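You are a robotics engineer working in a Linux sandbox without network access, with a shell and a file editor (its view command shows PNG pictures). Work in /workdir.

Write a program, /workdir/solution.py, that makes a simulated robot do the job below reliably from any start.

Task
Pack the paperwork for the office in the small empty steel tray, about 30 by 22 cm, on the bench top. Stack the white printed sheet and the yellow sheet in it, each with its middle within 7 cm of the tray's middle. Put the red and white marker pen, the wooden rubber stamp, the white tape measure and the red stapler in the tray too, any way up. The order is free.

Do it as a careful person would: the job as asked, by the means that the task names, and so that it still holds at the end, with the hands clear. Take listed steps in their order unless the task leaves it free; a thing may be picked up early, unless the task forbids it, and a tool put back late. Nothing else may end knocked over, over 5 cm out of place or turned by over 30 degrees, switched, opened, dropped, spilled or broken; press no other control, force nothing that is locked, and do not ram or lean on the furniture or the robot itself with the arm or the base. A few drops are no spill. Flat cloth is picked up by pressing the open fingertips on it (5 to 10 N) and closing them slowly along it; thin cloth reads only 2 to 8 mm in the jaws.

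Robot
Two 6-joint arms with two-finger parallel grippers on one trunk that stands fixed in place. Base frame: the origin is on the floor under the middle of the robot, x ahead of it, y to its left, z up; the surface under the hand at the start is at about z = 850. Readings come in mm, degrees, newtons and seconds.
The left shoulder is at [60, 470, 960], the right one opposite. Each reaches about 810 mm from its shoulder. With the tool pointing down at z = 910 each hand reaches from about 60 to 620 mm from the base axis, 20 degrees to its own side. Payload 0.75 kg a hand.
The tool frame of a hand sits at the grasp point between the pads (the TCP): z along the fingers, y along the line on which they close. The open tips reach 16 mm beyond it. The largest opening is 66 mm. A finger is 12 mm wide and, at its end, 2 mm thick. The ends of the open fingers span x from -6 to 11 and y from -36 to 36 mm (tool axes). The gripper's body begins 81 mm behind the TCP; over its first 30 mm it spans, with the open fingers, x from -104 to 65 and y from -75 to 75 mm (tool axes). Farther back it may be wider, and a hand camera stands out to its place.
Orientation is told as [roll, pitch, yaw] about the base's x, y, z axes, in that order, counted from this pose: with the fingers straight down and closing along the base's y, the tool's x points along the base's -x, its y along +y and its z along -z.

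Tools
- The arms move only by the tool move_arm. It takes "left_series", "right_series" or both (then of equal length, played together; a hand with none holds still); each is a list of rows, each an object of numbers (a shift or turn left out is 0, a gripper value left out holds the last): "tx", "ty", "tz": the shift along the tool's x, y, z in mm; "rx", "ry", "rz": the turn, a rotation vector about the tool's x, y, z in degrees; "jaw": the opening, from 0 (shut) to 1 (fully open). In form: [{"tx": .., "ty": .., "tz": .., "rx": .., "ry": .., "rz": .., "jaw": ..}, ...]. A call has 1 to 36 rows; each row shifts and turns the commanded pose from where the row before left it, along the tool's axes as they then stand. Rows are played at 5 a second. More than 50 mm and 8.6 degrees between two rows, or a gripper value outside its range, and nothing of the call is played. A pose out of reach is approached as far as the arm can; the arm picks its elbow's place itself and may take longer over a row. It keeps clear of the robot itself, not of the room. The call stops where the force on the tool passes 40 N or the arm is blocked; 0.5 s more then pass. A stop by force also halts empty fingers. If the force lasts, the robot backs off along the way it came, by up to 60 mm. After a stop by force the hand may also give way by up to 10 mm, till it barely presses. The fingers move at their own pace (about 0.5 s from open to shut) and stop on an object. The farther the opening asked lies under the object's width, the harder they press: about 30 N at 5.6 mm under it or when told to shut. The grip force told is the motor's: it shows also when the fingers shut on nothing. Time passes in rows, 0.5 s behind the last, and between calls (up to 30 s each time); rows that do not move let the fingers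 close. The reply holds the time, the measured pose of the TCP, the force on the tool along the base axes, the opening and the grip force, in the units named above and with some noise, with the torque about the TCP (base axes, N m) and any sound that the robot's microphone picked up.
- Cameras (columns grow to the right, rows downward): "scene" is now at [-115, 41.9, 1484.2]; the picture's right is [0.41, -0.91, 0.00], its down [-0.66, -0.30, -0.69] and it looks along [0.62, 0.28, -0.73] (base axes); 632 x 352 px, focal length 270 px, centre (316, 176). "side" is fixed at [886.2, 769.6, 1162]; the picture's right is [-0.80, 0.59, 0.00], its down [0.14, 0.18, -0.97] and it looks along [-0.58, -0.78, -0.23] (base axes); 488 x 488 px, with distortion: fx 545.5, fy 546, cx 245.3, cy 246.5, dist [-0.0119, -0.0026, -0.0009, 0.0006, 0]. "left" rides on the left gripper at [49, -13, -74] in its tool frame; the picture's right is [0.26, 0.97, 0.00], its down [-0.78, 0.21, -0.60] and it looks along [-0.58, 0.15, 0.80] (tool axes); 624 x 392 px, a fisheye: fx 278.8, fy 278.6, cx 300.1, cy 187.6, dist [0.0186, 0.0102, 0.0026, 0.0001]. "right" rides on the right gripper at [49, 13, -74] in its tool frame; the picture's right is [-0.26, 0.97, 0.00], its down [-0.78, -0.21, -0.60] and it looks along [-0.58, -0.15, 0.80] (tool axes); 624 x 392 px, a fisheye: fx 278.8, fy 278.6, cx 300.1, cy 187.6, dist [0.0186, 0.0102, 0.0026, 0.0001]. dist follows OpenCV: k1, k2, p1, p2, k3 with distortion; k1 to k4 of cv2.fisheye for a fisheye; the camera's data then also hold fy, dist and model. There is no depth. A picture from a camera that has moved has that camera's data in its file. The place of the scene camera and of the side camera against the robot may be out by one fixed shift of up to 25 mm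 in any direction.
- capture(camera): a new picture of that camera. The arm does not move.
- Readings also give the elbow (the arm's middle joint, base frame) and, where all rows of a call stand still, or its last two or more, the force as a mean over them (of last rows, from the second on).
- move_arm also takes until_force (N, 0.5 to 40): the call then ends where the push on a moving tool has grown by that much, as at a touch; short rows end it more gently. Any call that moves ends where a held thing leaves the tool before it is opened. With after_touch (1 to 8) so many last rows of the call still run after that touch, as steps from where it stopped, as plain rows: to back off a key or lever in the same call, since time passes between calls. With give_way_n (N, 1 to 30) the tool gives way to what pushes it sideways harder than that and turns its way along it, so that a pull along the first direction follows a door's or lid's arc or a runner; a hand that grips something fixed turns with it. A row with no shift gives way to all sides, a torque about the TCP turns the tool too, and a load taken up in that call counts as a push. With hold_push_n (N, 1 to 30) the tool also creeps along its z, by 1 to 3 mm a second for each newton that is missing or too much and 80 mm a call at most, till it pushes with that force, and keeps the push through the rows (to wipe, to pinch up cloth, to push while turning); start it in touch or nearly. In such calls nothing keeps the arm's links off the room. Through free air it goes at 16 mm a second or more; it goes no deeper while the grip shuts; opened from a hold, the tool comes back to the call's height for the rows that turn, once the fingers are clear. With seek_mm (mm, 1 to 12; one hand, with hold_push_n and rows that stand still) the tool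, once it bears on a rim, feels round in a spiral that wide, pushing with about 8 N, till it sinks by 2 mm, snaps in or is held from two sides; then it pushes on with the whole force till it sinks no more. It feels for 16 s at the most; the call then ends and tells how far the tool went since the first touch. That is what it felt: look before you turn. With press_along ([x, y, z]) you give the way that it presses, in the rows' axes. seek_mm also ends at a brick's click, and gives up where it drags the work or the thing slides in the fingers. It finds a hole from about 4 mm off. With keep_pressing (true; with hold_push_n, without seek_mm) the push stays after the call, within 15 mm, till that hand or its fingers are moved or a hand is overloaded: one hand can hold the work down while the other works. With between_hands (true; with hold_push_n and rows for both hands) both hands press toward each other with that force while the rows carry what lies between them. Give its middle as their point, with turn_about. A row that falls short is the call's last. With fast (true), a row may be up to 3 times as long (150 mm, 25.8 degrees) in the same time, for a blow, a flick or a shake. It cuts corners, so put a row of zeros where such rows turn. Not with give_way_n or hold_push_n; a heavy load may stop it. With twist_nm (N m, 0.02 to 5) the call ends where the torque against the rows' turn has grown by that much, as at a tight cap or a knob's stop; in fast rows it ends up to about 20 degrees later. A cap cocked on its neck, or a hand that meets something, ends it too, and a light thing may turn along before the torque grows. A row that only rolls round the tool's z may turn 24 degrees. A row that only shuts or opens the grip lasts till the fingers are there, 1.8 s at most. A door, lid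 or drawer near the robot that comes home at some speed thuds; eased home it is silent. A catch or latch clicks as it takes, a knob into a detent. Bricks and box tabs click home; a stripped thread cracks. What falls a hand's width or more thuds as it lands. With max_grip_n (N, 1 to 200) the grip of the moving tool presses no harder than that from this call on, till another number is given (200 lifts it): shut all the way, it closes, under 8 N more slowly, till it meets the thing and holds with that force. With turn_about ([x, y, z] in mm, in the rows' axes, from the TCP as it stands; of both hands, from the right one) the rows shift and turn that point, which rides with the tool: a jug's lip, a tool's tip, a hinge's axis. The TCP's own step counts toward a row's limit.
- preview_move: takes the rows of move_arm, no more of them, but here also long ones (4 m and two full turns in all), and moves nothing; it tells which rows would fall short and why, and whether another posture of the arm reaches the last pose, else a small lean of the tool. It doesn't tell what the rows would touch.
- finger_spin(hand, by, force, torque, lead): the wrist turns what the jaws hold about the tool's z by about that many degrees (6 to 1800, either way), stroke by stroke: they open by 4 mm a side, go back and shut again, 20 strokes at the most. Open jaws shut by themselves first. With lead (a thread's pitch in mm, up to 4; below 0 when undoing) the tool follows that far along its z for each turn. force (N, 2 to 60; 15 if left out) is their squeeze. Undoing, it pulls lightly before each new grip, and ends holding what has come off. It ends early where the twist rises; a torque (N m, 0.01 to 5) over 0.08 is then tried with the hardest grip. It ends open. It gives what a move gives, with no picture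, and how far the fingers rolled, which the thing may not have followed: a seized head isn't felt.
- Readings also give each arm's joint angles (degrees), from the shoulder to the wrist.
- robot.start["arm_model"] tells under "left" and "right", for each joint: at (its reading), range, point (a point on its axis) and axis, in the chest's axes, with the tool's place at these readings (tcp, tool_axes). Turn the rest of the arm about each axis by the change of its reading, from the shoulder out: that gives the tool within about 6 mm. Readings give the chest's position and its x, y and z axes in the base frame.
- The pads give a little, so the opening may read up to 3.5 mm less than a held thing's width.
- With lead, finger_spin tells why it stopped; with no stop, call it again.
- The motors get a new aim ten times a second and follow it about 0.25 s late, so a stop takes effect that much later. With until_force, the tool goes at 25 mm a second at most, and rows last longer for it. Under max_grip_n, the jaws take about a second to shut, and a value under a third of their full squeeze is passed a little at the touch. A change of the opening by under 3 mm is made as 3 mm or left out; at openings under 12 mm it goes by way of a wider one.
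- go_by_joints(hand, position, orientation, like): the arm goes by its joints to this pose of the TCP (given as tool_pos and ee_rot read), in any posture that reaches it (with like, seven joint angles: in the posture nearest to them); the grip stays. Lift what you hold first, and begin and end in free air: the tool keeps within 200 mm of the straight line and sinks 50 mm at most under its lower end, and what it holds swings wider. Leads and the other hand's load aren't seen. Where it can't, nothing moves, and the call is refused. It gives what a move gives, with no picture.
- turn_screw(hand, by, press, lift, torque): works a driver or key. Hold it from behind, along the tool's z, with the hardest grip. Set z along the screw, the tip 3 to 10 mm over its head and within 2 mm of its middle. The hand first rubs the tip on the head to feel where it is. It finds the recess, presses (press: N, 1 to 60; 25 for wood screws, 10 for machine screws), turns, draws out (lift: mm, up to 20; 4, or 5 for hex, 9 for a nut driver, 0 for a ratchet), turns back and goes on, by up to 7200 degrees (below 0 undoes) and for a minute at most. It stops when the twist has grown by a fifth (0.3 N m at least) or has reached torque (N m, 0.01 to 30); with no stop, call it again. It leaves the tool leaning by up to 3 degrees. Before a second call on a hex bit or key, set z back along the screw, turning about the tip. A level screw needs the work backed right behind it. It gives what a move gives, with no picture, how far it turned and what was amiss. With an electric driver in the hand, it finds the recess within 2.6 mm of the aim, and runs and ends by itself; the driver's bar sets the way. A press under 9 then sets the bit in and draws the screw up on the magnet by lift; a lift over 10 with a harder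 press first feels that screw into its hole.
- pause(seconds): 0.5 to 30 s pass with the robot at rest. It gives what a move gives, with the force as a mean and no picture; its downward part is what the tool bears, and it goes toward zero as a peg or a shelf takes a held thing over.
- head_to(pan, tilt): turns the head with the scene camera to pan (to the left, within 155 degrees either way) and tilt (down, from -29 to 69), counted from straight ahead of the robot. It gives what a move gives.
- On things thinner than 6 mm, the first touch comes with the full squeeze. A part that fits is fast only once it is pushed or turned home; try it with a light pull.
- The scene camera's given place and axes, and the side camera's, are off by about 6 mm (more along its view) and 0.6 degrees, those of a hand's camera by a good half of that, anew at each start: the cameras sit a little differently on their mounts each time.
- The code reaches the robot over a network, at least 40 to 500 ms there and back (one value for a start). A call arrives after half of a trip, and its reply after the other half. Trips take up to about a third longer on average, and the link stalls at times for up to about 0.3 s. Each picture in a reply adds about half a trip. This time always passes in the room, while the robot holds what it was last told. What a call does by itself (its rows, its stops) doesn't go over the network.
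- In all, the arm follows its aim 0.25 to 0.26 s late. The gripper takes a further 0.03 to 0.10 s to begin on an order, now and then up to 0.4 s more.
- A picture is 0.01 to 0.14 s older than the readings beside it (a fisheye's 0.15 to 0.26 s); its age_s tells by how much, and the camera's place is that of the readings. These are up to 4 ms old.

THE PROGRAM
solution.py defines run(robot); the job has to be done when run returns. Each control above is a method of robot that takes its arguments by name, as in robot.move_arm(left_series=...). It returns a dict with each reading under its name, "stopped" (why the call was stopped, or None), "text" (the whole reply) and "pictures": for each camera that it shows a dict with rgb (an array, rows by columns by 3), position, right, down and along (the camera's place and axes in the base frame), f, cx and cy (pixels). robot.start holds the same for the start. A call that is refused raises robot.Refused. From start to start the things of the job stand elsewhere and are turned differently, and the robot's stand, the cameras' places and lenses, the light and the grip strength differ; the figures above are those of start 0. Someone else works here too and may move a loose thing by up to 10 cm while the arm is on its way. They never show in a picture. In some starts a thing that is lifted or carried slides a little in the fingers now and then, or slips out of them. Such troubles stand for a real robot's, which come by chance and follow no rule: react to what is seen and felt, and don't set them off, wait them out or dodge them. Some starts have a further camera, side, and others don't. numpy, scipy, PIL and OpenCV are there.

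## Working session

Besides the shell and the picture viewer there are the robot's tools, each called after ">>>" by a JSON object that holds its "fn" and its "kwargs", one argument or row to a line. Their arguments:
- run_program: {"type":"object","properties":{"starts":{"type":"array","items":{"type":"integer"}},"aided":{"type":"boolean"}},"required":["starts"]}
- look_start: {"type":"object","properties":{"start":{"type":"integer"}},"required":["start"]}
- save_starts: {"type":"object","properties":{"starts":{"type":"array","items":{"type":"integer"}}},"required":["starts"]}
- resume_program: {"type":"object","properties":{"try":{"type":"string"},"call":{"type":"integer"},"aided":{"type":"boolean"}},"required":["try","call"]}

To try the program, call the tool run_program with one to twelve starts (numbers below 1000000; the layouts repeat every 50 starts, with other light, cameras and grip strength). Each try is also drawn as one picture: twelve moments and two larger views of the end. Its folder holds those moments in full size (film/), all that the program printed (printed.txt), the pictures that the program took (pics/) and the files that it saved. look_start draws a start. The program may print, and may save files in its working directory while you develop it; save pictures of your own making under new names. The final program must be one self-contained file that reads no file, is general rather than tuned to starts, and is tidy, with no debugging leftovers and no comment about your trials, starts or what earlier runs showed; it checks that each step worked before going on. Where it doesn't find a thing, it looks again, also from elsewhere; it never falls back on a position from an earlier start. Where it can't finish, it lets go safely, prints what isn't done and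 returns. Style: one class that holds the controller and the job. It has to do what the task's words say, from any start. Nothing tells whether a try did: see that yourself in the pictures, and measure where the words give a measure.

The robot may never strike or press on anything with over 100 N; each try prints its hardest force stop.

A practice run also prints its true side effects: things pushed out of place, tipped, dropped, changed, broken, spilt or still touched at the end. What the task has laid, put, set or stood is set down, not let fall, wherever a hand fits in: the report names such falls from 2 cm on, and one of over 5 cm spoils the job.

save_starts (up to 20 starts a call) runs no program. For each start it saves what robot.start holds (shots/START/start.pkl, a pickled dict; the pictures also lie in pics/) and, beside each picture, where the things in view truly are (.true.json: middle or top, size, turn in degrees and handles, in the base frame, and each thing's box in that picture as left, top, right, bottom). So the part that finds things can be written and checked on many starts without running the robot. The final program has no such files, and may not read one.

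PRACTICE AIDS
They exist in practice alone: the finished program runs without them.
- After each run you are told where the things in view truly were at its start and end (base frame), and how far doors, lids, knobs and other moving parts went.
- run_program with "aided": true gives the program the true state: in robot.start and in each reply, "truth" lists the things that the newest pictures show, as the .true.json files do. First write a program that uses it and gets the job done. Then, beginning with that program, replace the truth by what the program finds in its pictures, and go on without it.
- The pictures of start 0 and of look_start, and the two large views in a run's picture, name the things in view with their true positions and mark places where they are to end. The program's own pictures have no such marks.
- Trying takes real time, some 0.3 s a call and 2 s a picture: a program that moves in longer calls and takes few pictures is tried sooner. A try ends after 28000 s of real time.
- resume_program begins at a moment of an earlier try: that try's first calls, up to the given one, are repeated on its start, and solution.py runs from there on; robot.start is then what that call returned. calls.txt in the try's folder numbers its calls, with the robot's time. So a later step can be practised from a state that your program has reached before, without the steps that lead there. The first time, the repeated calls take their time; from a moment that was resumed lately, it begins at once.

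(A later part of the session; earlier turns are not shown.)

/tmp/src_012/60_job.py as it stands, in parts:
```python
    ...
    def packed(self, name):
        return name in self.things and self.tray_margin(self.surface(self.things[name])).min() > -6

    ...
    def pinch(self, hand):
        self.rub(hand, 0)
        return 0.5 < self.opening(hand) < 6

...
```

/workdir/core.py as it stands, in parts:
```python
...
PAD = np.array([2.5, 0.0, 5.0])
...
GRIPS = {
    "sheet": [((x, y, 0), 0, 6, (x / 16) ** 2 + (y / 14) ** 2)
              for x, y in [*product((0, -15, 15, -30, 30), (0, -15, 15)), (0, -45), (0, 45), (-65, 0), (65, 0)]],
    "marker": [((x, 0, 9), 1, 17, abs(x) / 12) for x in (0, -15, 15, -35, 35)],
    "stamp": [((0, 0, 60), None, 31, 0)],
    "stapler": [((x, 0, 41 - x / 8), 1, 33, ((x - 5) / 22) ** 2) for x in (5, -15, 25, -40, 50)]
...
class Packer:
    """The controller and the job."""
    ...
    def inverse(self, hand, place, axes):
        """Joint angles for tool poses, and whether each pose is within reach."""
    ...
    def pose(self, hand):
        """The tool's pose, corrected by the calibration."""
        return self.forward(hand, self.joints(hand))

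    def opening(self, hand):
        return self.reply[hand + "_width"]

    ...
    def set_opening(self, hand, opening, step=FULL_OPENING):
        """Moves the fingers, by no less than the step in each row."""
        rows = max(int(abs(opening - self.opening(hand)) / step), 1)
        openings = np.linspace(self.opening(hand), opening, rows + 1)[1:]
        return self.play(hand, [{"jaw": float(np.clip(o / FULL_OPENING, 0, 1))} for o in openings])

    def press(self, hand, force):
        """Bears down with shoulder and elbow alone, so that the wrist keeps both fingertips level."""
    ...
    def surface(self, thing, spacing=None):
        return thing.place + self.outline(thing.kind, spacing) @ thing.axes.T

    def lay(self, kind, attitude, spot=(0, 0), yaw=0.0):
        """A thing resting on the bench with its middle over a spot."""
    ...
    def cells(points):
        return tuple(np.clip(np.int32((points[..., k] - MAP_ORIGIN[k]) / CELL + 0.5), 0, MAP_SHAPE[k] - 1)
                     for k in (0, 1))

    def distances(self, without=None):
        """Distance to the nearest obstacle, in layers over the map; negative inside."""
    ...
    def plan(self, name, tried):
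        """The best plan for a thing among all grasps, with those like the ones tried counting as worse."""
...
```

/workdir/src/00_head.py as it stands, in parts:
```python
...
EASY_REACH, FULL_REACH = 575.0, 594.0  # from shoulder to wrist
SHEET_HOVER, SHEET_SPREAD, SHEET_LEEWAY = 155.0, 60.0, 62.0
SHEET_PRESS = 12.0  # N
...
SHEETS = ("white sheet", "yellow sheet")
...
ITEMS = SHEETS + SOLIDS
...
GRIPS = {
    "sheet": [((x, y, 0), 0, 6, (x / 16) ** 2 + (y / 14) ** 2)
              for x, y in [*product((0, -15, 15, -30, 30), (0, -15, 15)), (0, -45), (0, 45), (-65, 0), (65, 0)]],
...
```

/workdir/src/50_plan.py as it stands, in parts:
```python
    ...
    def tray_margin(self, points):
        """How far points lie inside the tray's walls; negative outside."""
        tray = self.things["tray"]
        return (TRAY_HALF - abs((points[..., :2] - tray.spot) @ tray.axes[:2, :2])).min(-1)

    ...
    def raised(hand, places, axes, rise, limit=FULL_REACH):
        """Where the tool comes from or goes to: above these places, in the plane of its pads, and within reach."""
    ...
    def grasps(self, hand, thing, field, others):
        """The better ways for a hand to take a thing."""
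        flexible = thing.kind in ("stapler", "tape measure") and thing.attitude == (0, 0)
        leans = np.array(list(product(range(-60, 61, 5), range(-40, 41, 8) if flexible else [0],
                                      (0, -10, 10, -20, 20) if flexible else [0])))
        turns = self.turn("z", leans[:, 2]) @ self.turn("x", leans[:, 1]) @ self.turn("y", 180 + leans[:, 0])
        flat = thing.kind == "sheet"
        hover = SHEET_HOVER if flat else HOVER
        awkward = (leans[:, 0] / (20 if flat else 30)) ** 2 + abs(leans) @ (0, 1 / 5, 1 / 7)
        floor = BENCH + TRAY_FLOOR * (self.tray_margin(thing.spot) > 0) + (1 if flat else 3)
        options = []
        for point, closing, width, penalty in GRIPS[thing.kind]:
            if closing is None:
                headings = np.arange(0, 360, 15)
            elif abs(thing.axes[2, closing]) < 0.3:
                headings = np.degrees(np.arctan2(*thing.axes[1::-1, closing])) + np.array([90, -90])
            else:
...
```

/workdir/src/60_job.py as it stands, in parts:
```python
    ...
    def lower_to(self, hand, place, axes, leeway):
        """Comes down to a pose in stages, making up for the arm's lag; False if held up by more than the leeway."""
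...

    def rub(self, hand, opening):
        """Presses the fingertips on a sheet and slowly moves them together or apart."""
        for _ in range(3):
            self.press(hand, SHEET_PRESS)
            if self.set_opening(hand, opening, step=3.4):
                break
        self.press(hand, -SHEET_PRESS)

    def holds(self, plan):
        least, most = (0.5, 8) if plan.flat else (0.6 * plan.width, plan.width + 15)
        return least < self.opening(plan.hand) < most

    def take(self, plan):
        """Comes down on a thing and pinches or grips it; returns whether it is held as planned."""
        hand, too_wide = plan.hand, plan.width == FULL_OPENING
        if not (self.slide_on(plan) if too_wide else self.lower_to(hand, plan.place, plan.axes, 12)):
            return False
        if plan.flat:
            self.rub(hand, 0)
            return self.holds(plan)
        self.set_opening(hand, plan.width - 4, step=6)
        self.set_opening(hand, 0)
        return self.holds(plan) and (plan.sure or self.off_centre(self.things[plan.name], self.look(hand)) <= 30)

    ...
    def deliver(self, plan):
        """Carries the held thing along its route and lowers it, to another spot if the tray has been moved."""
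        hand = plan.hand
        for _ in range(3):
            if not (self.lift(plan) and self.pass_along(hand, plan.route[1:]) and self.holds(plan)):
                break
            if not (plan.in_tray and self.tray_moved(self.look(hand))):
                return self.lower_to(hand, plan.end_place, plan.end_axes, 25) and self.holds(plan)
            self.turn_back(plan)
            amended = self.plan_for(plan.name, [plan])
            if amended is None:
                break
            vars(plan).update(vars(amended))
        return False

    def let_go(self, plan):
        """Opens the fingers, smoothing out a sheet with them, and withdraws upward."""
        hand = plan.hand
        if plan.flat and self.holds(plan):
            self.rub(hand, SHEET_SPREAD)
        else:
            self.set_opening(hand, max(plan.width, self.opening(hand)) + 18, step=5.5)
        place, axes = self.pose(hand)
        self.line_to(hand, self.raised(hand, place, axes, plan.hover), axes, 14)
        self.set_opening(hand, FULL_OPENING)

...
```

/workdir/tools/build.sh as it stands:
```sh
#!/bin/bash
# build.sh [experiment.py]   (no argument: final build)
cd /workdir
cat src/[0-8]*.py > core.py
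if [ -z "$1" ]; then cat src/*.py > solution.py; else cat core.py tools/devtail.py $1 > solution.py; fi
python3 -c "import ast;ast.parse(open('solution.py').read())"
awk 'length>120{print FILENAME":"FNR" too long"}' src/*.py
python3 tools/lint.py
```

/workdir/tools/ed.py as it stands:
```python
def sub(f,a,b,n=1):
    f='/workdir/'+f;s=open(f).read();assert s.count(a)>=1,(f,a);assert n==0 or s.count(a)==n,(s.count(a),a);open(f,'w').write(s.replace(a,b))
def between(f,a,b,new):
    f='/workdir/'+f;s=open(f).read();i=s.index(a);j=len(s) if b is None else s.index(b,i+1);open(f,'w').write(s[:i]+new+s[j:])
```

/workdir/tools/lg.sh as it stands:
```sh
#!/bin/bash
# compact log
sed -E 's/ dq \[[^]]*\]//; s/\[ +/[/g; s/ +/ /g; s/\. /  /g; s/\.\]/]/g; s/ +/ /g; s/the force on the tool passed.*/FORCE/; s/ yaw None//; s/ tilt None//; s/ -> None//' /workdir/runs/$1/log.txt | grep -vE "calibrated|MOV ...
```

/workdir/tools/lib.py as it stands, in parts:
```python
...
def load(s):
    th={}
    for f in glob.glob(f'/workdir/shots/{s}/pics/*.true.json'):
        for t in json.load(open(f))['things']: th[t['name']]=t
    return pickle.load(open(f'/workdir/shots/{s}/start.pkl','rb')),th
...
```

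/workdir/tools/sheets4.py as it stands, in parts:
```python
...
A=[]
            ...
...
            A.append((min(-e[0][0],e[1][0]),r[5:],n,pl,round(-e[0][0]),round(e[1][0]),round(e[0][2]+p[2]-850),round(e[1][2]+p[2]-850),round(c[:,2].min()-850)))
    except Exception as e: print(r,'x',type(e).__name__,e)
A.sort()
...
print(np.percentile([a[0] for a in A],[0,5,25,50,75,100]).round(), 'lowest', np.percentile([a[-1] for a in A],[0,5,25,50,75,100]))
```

```bash
cd /workdir && tools/lg.sh 037_start110 190 | sed -n '/PLAN white/,/PLAN tape/p' | head -30
```

```text
[63 88s v28] PLAN white sheet left [35 0 0] 5.23 True [442 146] 271 2s
[68 130s v29] confirm white sheet True [412 -94] yaw 84 att 0 score 0.91 | truth d [2 -4] z 850.0 open 1.0 top 851.0 shift [1.5 0 ] [2 0]
[70 135s v29] down True left at [394.7 -75.9 865.7] err [1.3 1 -0.2] [0.4 -0.4 -0.3] F [6.9, -21.3, 10.6] w 36.0 0.0
[73 141s v29] held True left at [393.5 -77.7 867.5] err [0.2 -1 2.1] [-0.2 -0.3 -0.1] F [-1.8, 1.9, -2.6] w 1.6 29.9
[74 144s v29] lifted True left at [378.1 -41.3 1012.4] err [0 0 0] [0 0 0] F [3.0, -5.6, -6.1] w 1.6 30.7
[79 161s v30] down True left at [458.9 164.5 871.2] err [0.5 -0.3 2.4] [-0.3 -0.4 0 ] F [3.2, -0.8, 8.3] w 1.6 29.9
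[85 170s v31] tint print 0.46 0.0
[85 170s v31] spot white sheet True [479 146] yaw 121 att 0 score 0.00 | truth d [7 -1] z 866.0 open 0.51 top 900.0
[85 170s v31] PLAN yellow sheet left [0 0 0] 0.0 True [442 146] 267 2s
[89 179s v32] confirm yellow sheet True [414 386] yaw 97 att 0 score 0.87 | truth d [4 -4] z 850.0 open 1.0 top 851.0 shift [0 0] [0 0]
[91 183s v32] down True left at [416.8 385.6 867.6] err [0.3 -0.7 0.6] [-0 -0.2 -0 ] F [-1.1, 1.1, 6.5] w 36.0 0.0
[94 193s v32] held True left at [419.6 384.3 871.1] err [3.4 -2.1 4.3] [-0.1 -0.4 -0 ] F [-0.6, 0.7, -7.9] w 1.6 10.0
[95 196s v32] lifted True left at [417.6 384.1 1023.9] err [0 0 0] [0 0 0] F [2.6, -0.4, -8.7] w 1.6 9.9
[99 207s v33] down True left at [443.5 143.5 874.3] err [1.3 0 4.3] [-0.4 -0.4 -0.1] F [3.3, -3.0, 8.3] w 1.6 9.1
 >> call 101 MOVED cube test sheet [475.0, 149.0, 868.0] -> [482.0, 150.0, 869.0]
 >> call 102 MOVED cube test sheet [482.0, 150.0, 869.0] -> [490.0, 151.0, 868.0]
[105 216s v34] tint print 0.68 0.93
[105 216s v34] tint dye 0.7 0.94
[105 216s v34] spot yellow sheet True [484 127] yaw 102 att 0 score 0.00 | truth d [45 -26] z 877.0 open 0.79 top 931.0
[105 216s v34] PLAN tape measure left [15 0 0] 0.74 True [512 174] 337 3s
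```

```bash
cd /workdir && cat tools/dry2.py; nproc; python3 - <<'E'
import re
s=open('/workdir/tools/sheets4.py').read()
s=s.replace("            A.append((min(-e[0][0],e[1][0]),r[5:],n,pl,","""            g=np.array(re.search(r'held True \\w+ at \\[([^]]*)\\]',S)[1].split(),float)-c0.mean(0)
            u=c0[list(pairs[0])].mean(0)-c0.mean(0);u/=np.linalg.norm(u)
            pl+=f' off {abs(g@u):.0f} {abs(np.cross(u,g)[2]):.0f}'
            A.append((min(-e[0][0],e[1][0]),r[5:],n,pl,""").replace("for a in A[:14]: print(a[1:])","for k,a in enumerate(A):\n    if k<16 or int(a[3].split()[-2])>9: print(*a[1:])")
open('/workdir/tools/sheets4.py','w').write(s)
E
python3 tools/sheets4.py 'runs/02[5-9]*' 'runs/03[34567]*' | cut -c1-170 | head -60
```

```text
"""dry.py RUN...: plans the whole job on the world that a run surveyed"""
import sys; sys.path.insert(0,'tools')
from off import *
cv2.setNumThreads(1)
for r in sys.argv[1:]:
    r=os.path.basename(r);d=pickle.load(open(f'runs/{r}/data.pkl','rb'));w=d['world']
    P=Packer.__new__(Packer);P.offsets=d['offsets'];P.things,P.front,P.ground=dict(d['history'][0][1]),w['front'],w['ground']
    o=r[9:];t0=time.time()
    for n in ITEMS:
        o+=f' |{n[:4]}'
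        for leg in range(3):
            p=P.plan(n,[])
            if p is None: o+=' NONE';break
            t=P.things[n];P.things[n]=P.lay(t.kind,t.attitude,p.end_spot,p.end_yaw)
            pl,ax=P.forward(p.hand,p.route);o+=f" {p.hand[0].upper()} r{pl[0][2]-p.place[2]:.0f} g{P.clearance(p.field,pl,ax,p.balls).min():.0f}"
            if p.in_tray: break
    print(o,f'{time.time()-t0:.0f}s',flush=True)
2
037_start110 white left [35 off 11 17 -12 41 66 106 62
036_start80 white left [35 off 11 5 9 39 60 104 57
037_start130 white left [35 off 12 3 21 53 65 116 58
028_start63 white right [-15 off 2 8 106 31 129 91 85
034_start75 white right [-15 off 3 8 95 33 106 88 82
025_start29 white right [-25 off 1 4 97 34 121 88 85
028_start58 white right [35 off 3 3 84 34 94 88 85
033_start66 white left [35 off 13 3 78 37 96 104 86
028_start56 white left [25 off 11 13 40 80 99 84 77
036_start87 white right [25 off 2 9 98 41 112 96 91
033_start62 white left [20 off 2 6 42 69 81 98 74
035_start79 white right [-25 off 9 11 77 42 94 96 84
027_start50 white left [-10 off 0 4 79 46 106 87 80
035_start82 white left [10 off 4 2 47 77 82 114 77
029_start67 white right [-5 off 2 6 79 47 98 97 88
027_start57 white left [25 off 13 8 47 54 103 64 61
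026_start34 white left [25 off 16 4 47 60 100 77 71
034_start74 white left [25 off 17 4 49 52 104 70 66
028_start53 white left [25 off 16 6 50 76 105 82 70
036_start84 white left [25 off 16 3 51 67 102 82 76
027_start59 white left [25 off 10 2 57 51 107 74 68
035_start80 white left [35 off 11 4 67 51 88 118 82
037_start83 white left [25 off 16 2 51 58 106 64 57
026_start33 white left [25 off 11 1 70 53 123 72 69
037_start76 white left [25 off 17 2 54 56 104 76 70
035_start83 white left [25 off 13 1 70 54 125 75 69
025_start30 white left [35 off 11 6 55 69 80 140 79
025_start26 white left [25 off 16 2 66 58 120 74 67
034_start76 white left [25 off 16 4 70 65 126 80 75
033_start68 white left [25 off 16 2 69 66 126 78 74
026_start35 white left [25 off 20 2 67 72 121 80 75
033_start70 white left [25 off 12 2 70 68 126 88 78
036_start85 white left [25 off 17 2 70 71 140 79 69
027_start55 white left [-35 off 17 2 90 76 97 138 97
028_start60 white left [35 off 14 4 82 76 99 158 95
029_start58 white right [35 off 20 4 89 76 168 113 104
[-12.  34.  53.  60.  68.  84.] lowest [ 57.    66.95  80.75  86.5   95.5  135.  ]
```

```bash
cd /workdir && cat > tools/dry3.py <<'E'
"""white sheet plans under other grip penalties"""
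import sys; sys.path.insert(0,'tools')
from off import *
cv2.setNumThreads(1)
seen=set()
pts=[*product((0, -15, 15, -30, 30), (0, -15, 15)), (0,-30),(0,30),(0, -45), (0, 45), (-65, 0), (65, 0)]
for r in sys.argv[1:]:
    r=os.path.basename(r);d=pickle.load(open(f'runs/{r}/data.pkl','rb'));w=d['world']
    P=Packer.__new__(Packer);P.offsets=d['offsets'];P.things,P.front,P.ground=dict(d['history'][0][1]),w['front'],w['ground']
    t=P.things['white sheet'];key=(*np.round(t.spot/25),*np.round(P.things['tray'].spot/25),round(t.yaw%180/20))
    if key in seen: continue
    seen.add(key);o=f"{r[9:]} tray {P.things['tray'].spot.round()} W {t.spot.round()} {t.yaw%180:.0f}"
    for k in (16,5):
        core.GRIPS['sheet']=[((x, y, 0), 0, 6, (x / k) ** 2 + (y / 14) ** 2) for x,y in pts]
        p=P.plan('white sheet',[])
        g=(p.place+p.axes@PAD-t.place)@t.axes
        q=[P.inverse(p.hand,*e)[0][2] for e in((p.place,p.axes),(p.end_place,p.end_axes))]
        o+=f" | {p.hand[0]} {p.lean[0]} g{g[:2].round()} c{p.cost:.1f} elb {q[0]:.0f} {q[1]:.0f} {p.in_tray} {(p.end_spot-P.things['tray'].spot).round()}"
    print(o.replace('. ',' ').replace('.]',']'),flush=True)
E
timeout 560 python3 tools/dry3.py runs/02[5-9]* runs/03[3-7]* | sed -E 's/ +/ /g'
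```

```text
26 tray [390 152] W [363 -88] 86 | l 25 g[15 -0] c2.7 elb 42 74 True [0 0] | l 35 g[0 0] c3.2 elb 43 112 True [-0 8]
27 tray [441 99] W [ 410 -142] 85 | r 30 g[0 0] c2.2 elb 102 41 True [-16 -8] | r 30 g[0 0] c2.2 elb 102 41 True [-16 -8]
28 tray [391 102] W [ 362 -138] 85 | r 25 g[0 0] c1.8 elb 75 46 True [-8 -8] | r 25 g[0 0] c1.8 elb 75 46 True [-8 -8]
30 tray [441 148] W [408 -94] 84 | l 35 g[15 -0] c4.9 elb 38 96 True [0 8] | l -45 g[0 0] c6.1 elb 38 100 True [ -0 -16]
31 tray [386 209] W [361 -33] 87 | l 10 g[0 0] c0.2 elb 48 95 True [0 0] | l 10 g[0 0] c0.2 elb 48 95 True [0 0]
32 tray [388 202] W [358 -39] 85 | l 10 g[0 0] c0.3 elb 46 93 True [0 0] | l 10 g[0 0] c0.3 elb 46 93 True [0 0]
34 tray [391 152] W [362 -88] 85 | l 25 g[15 0] c2.7 elb 42 73 True [0 0] | l 35 g[0 0] c3.2 elb 43 112 True [-0 8]
35 tray [388 156] W [360 -84] 86 | l 25 g[15 -0] c2.5 elb 45 75 True [0 0] | l 30 g[0 0] c2.6 elb 41 69 True [0 0]
37 tray [394 96] W [ 364 -145] 85 | r 25 g[0 0] c1.6 elb 76 46 True [-8 -8] | r 25 g[0 0] c1.6 elb 76 46 True [-8 -8]
51 tray [385 198] W [354 -44] 85 | l 10 g[0 0] c0.3 elb 44 92 True [0 0] | l 10 g[0 0] c0.3 elb 44 92 True [0 0]
54 tray [387 100] W [ 359 -142] 86 | r 25 g[0 0] c1.6 elb 76 46 True [-8 -8] | r 25 g[0 0] c1.6 elb 76 46 True [-8 -8]
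57 tray [384 154] W [354 -86] 85 | l 25 g[15 0] c2.4 elb 45 76 True [0 0] | l -30 g[0 0] c2.8 elb 40 72 True [0 8]
53 tray [386 152] W [358 -88] 85 | l 25 g[15 0] c2.6 elb 43 75 True [0 0] | l 30 g[0 0] c3.0 elb 39 71 True [-8 -0]
58 tray [468 106] W [ 360 -138] 86 | r 35 g[15 -0] c3.9 elb 107 42 True [-16 -16] | r 35 g[-0 15] c4.2 elb 112 42 True [-16 -0]
63 tray [393 49] W [ 363 -191] 85 | r -15 g[0 0] c0.6 elb 110 45 True [0 0] | r -15 g[0 0] c0.6 elb 110 45 True [0 0]
61 tray [402 94] W [ 412 -142] 84 | r -25 g[0 0] c1.6 elb 98 41 True [-8 0] | r -25 g[0 0] c1.6 elb 98 41 True [-8 0]
62 tray [436 200] W [406 -42] 85 | l 20 g[0 0] c1.1 elb 43 77 True [0 0] | l 20 g[0 0] c1.1 elb 43 77 True [0 0]
67 tray [346 48] W [ 361 -194] 85 | r -5 g[0 0] c0.1 elb 105 46 True [-8 -8] | r -5 g[0 0] c0.1 elb 105 46 True [-8 -8]
71 tray [445 193] W [412 -40] 85 | l 20 g[0 0] c1.3 elb 42 71 True [0 0] | l 20 g[0 0] c1.3 elb 42 71 True [0 0]
72 tray [427 136] W [360 -96] 85 | l -30 g[15 -0] c3.4 elb 42 94 True [ 0 -8] | l 35 g[0 0] c3.8 elb 39 103 True [-0 8]
```

```bash
cd /workdir && cat tools/ed.py; cat src/40_map.py | sed -n 45,86p; cat tools/devtail.py | cut -c1-170
```

```text
def sub(f,a,b,n=1):
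    f='/workdir/'+f;s=open(f).read();assert s.count(a)>=1,(f,a);assert n==0 or s.count(a)==n,(s.count(a),a);open(f,'w').write(s.replace(a,b))
def between(f,a,b,new):
    f='/workdir/'+f;s=open(f).read();i=s.index(a);j=len(s) if b is None else s.index(b,i+1);open(f,'w').write(s[:i]+new+s[j:])
        heights = heights.repeat(2, 0).repeat(2, 1)[:MAP_SHAPE[0], :MAP_SHAPE[1]]
        heights[(heights <= 2 * LAYER) | (self.tray_margin(self.grid(BENCH)) > -20)] = 0
        for thing in self.things.values():
            heights[self.cells(self.surface(thing, 1.3))] = 0
        return heights

    @staticmethod
    def cells(points):
        return tuple(np.clip(np.int32((points[..., k] - MAP_ORIGIN[k]) / CELL + 0.5), 0, MAP_SHAPE[k] - 1)
                     for k in (0, 1))

    def distances(self, without=None):
        """Distance to the nearest obstacle, in layers over the map; negative inside."""
        heights = self.ground.copy()
        for name, thing in self.things.items():
            if name != without and thing.kind != "sheet":
                points = self.surface(thing, 1.3)
                np.maximum.at(heights, self.cells(points), points[:, 2] - BENCH)
        field = np.full((LAYERS,) + MAP_SHAPE, 60, np.float32)
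        for k in range(LAYERS):
            solid = np.uint8(heights > LAYER * max(k - 0.5, 0))
            outside, inside = (CELL * cv2.distanceTransform(mask, cv2.DIST_L2, 5).clip(0, 30)
                               for mask in (1 - solid, solid))
            field[k] = np.minimum(field[k], outside - np.minimum(inside, solid * (heights - LAYER * k)))
            for above in range(1, min(LAYERS - k, 12)):
                field[k + above] = np.minimum(field[k + above], np.hypot(outside, LAYER * above))
        return field

    @staticmethod
    def hand_balls(opening):
        """The hand as balls (x, y, z, radius) in the tool's axes."""
        edges = np.r_[np.linspace(FINGER[:4], FINGER[4:8], 10).reshape(-1, 3), FINGER[8:]] + (0, opening / 2, 0)
        return np.r_[np.insert(np.r_[edges, edges * (1, -1, 1)], 3, 0, axis=1), BODY]

    def clearance(self, field, places, axes, balls):
        """For each tool pose, the least gap between the balls and an obstacle, or the hand's body and the bench."""
        points = np.float32(places)[:, None] + np.float32(balls[:, :3]) @ np.float32(np.swapaxes(axes, 1, 2))
        heights = points[..., 2] - BENCH
        gaps = field[(np.clip(np.int32(heights / LAYER + 0.5), 0, LAYERS - 1),) + self.cells(points)]
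        gaps = gaps + np.maximum(heights - LAYER * LAYERS, 0)
        return (np.where(balls[:, 3] > 0, np.minimum(gaps, heights), gaps) - balls[:, 3]).min(1)


import pickle, time
np.set_printoptions(precision=2,suppress=True,linewidth=200)
class Tap:
    def __init__(s,robot):
        s.r=robot;s.start=robot.start;s.Refused=robot.Refused;s.truth={};s.n=0;s.busy=None;s.upd(robot.start)
    def upd(s,o):
        t=o.get('truth') or []
        for x in (t['things'] if isinstance(t,dict) else t): 
            b=s.truth.get(x['name']);s.truth[x['name']]=x
            if b and 'centre' in x and x['name'] not in('stapler arm','mould of fresh concrete','concrete cube',s.busy) and not x['name'].startswith('goal') and np.linalg
                open('log.txt','a').write(f"   >> call {s.n+1} MOVED {x['name']} {b['centre']} -> {x['centre']} yaw {b.get('yaw')} -> {x.get('yaw')} tilt {x.get('tilt')}\
    def __getattr__(s,k):
        def f(**a):
            o=getattr(s.r,k)(**a);s.upd(o);s.n+=1
            ex={a:b for a,b in o.items() if b and not a.startswith(('left','right','chest','head')) and a not in('t','text','pictures','truth','taken','stops so far') and
            if ex: open('log.txt','a').write(f'   !! call {s.n} {k} {ex}\n')
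            return o
        return f
PEEK=False
NAMES={'tray':'sample tray','white sheet':'cube test sheet','yellow sheet':'delivery note','stapler':'stapler','tape measure':'tape measure','stamp':'rubber stamp','marke
class Dev(Packer):
    def __init__(s,robot):
        s.all=[];s.history=[];s.moves=[];super().__init__(Tap(robot));s.truth=s.robot.truth
    def note(s,*a):
        with open('log.txt','a') as f: print(f"[{s.robot.n} {s.reply['t']:.0f}s v{len(s.all)-1}]",*[round(float(x),2) if isinstance(x,(float,np.floating)) else x for x in
    def look(s,c):
        for u in s.all[:-36]+s.all[29:-6]:
            if not getattr(s,'stock',0): vars(u).pop('colours',None);vars(u).pop('light',None)
        v=super().look(c);v.truth=dict(s.truth);v.reply={k:x for k,x in s.reply.items() if k not in('pictures','truth','text')};v.index=len(s.all);s.all.append(v);return 
    def state(s,h,tag=''):
        p,R=s.pose(h);g,G=s.forward(h,s.goal[h])
        s.note(tag,h,'at',p.round(1),'err',(p-g).round(1),s.untwist(R@G.T).round(1),'dq',s.joints(h)-s.goal[h],'F',s.reply[h+'_contact_force'],'w',s.opening(h),s.reply[h+
    def told(s,name,m):
        if m is None: return None
        o=f'{m.spot.round(0)} yaw {m.yaw:.0f} att {m.attitude[0]} score {m.score:.2f}'
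        t=s.truth.get(NAMES[name])
        if t: o+=f" | truth d {(m.spot-t['centre'][:2]).round(0)} z {t['centre'][2]} yaw {t.get('yaw')} tilt {t.get('tilt')}"+(f" open {t['lies_open']} top {t['top_z']}" 
        return o
    def calibrate(s,views):
        r=super().calibrate(views);s.note('calibrated' if r else 'CALIBRATION False',s.offsets);return r
    def take_stock(s):
        s.stock=1;super().take_stock();s.stock=0;s.snapshot()
        for u in s.all: vars(u).pop('colours',None);vars(u).pop('light',None)
    def spot_in(s,name,*a):
        m=super().spot_in(name,*a);s.note('spot',name,name in s.things,s.told(name,s.things.get(name,m)));return m
    def tint(s,t,v):
        r=super().tint(t,v);s.note('tint',t.kind,t.score,r);return r
    def confirm(s,name,v):
        t=s.things[name];r=super().confirm(name,v)
        if not r or name!='tray': s.note('confirm' if name!='tray' else 'check',name,r,s.told(name,s.fits[-2]),'shift',s.fits[-2].spot-t.spot,s.fits[-1].spot-t.spot)
        return r
    def fit(s,*a,**k):
        m=super().fit(*a,**k);s.fits=getattr(s,'fits',[])[-1:]+[m];return m
    def off_centre(s,t,v):
        r=super().off_centre(t,v)
        if r>10: s.note('off centre',r,r<30)
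        return r
    def tray_moved(s,v):
        r=super().tray_moved(v)
        if r: s.note('TRAY MOVED',s.told('tray',s.things['tray']))
        return r
    def plan(s,name,*a):
        s.history.append((s.robot.n,dict(s.things)));t=time.process_time();p=super().plan(name,*a)
        if p: s.note('PLAN',name,p.hand,p.lean,p.cost,p.in_tray,p.end_spot.round(),round(p.turn),f'{time.process_time()-t:.0f}s')
        else: s.note('NOPLAN',name)
        return p
    def lower_to(s,h,*a):
        r=super().lower_to(h,*a);s.state(h,f'down {r}');return r
    def take(s,p):
        r=super().take(p);s.state(p.hand,f'held {r}');return r
    def haul(s,p):
        super().haul(p);s.state(p.hand,'hauled')
    def lift(s,p):
        s.robot.busy=NAMES[p.name];r=super().lift(p);s.state(p.hand,f'lifted {r}');return r
    def deliver(s,p):
        r=super().deliver(p)
        if not r: s.state(p.hand,'delivered False')
        return r
    def let_go(s,p):
        super().let_go(p);s.robot.busy=None
    def play(s,h,rows):
        cmd=s.inverse(h,*s.aim[h])[0];q0=s.read_joints(h);ok=super().play(h,rows)
        s.moves.append((s.robot.n,h,len(rows),cmd,q0,s.read_joints(h),s.reply[h+'_contact_force'],ok,s.robot.busy,s.aim[h],s.read_pose(h),s.reply['text']));return ok
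    def snapshot(s):
        s.world=dict(things=dict(s.things),front=s.front,ground=s.ground,offsets=dict(s.offsets))
    def dump(s):
        keep=('camera','rgb','focal','centre','fisheye','given','joints','place','axes','truth','reply','index')
        for i in range(0,len(s.all),40): pickle.dump([{k:getattr(v,k) for k in keep} for v in s.all[i:i+40]],open(f'views{i//40}.pkl','wb'))
        pickle.dump(dict(offsets=s.offsets,mount=s.mount,history=s.history+[(s.robot.n,s.things)],moves=s.moves,world=getattr(s,'world',None)),open('data.pkl','wb'))
def run(robot):
    d=Dev(robot)
    try: experiment(d)
    finally: d.dump()
```

```bash
cd /workdir && cp -r src /workdir/exp/src_036 && python3 - <<'E'
import sys;sys.path.insert(0,'tools')
from ed import *
sub('src/00_head.py','''    "sheet": [((x, y, 0), 0, 6, (x / 16) ** 2 + (y / 14) ** 2)''','''    "sheet": [((x, y, 0), 0, 6, 2 * abs(x) ** 0.5 + (y / 14) ** 2)  # the longer of unequal halves sags and tucks under''')
sub('src/00_head.py','SHEET_HOVER, SHEET_SPREAD, SHEET_LEEWAY = 155.0, 60.0, 62.0','SHEET_HOVER, SHEET_CREASE, SHEET_LEEWAY = 155.0, 14.0, 62.0')
sub('src/50_plan.py','''        leans = np.array(list(product(range(-60, 61, 5), range(-40, 41, 8) if flexible else [0],
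                                      (0, -10, 10, -20, 20) if flexible else [0])))''','''        flat = thing.kind == "sheet"
        leans = np.array(list(product(range(-60, 61, 5), range(-40, 41, 8) if flexible else [0],
                                      [0] if flat else (0, -10, 10, -20, 20))))''')
sub('src/50_plan.py','''        flat = thing.kind == "sheet"
        hover =''','''        hover =''')
sub('src/50_plan.py','(0, 1 / 5, 1 / 7)','(0, 0.2, 0.14 if flexible else 0.5)')
between('src/60_job.py','    def rub(self','    def holds','''    def pinch(self, hand):
        """Presses the fingertips on a sheet and slowly closes them along it."""
        for _ in range(3):
            self.press(hand, SHEET_PRESS)
            if self.set_opening(hand, 0, step=3.4):
                break
        self.press(hand, -SHEET_PRESS)

''')
sub('src/60_job.py','self.rub(hand, 0)','self.pinch(hand)')
sub('src/60_job.py','''                return self.lower_to(hand, plan.end_place, plan.end_axes, 25) and self.holds(plan)''','''                place = self.raised(hand, plan.end_place, plan.end_axes, SHEET_CREASE * plan.flat)
                return self.lower_to(hand, place, plan.end_axes, 25) and self.holds(plan)''')
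between('src/60_job.py','        """Opens the fingers, smoothing','        place, axes = self.pose(hand)','''        """Opens the fingers gently and withdraws upward."""
        hand = plan.hand
        self.set_opening(hand, max(plan.opening if plan.flat else plan.width, self.opening(hand)) + 18, step=5.5)
''')
E
tools/build.sh tools/job.py
cat > tools/dry4.py <<'E'
"""plans for solids that have been moved by 50-100 mm"""
import sys; sys.path.insert(0,'tools')
from off import *
cv2.setNumThreads(1)
seen=set()
for r in sys.argv[1:]:
    r=os.path.basename(r);lay=int(r[9:])%50
    if lay in seen: continue
    seen.add(lay);rng=np.random.default_rng(lay)
    d=pickle.load(open(f'runs/{r}/data.pkl','rb'));w=d['world']
    P=Packer.__new__(Packer);P.offsets=d['offsets'];P.things,P.front,P.ground=dict(d['history'][0][1]),w['front'],w['ground']
    for n in ITEMS:
        t=P.things[n];F=P.distances(without=n)[0].copy()
        others=[P.things[s] for s in SHEETS if s!=n and not P.packed(s)]
        k=0
        for _ in range(60):
            a=rng.uniform(0,7);m=P.lay(t.kind,t.attitude,t.spot+rng.uniform(60,100)*np.array([np.cos(a),np.sin(a)]),t.yaw+rng.uniform(-20,20))
            S=P.surface(m,8)
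            if F[P.cells(S)].min()<3 or P.tray_margin(S).max()>-3 or m.spot[0]<P.front+20: continue
            P.things[n]=m;p=P.plan(n,[]);k+=1
            print(r,n,m.spot.round(),round(m.yaw),'NONE' if p is None else f'{p.hand} {p.lean} w{p.width} c{p.cost:.1f} {p.in_tray}',flush=True)
            if k==3: break
        P.things[n]=t
        for leg in range(3):
            p=P.plan(n,[])
            if p is None: print(r,n,'BASE NONE');break
            P.things[n]=P.lay(t.kind,t.attitude,p.end_spot,p.end_yaw)
            if p.in_tray: break
E
nohup nice python3 tools/dry4.py runs/03[3-7]* runs/02[5-9]* > /workdir/exp/dry4.txt 2>&1 &
```

```text
(no output)
```

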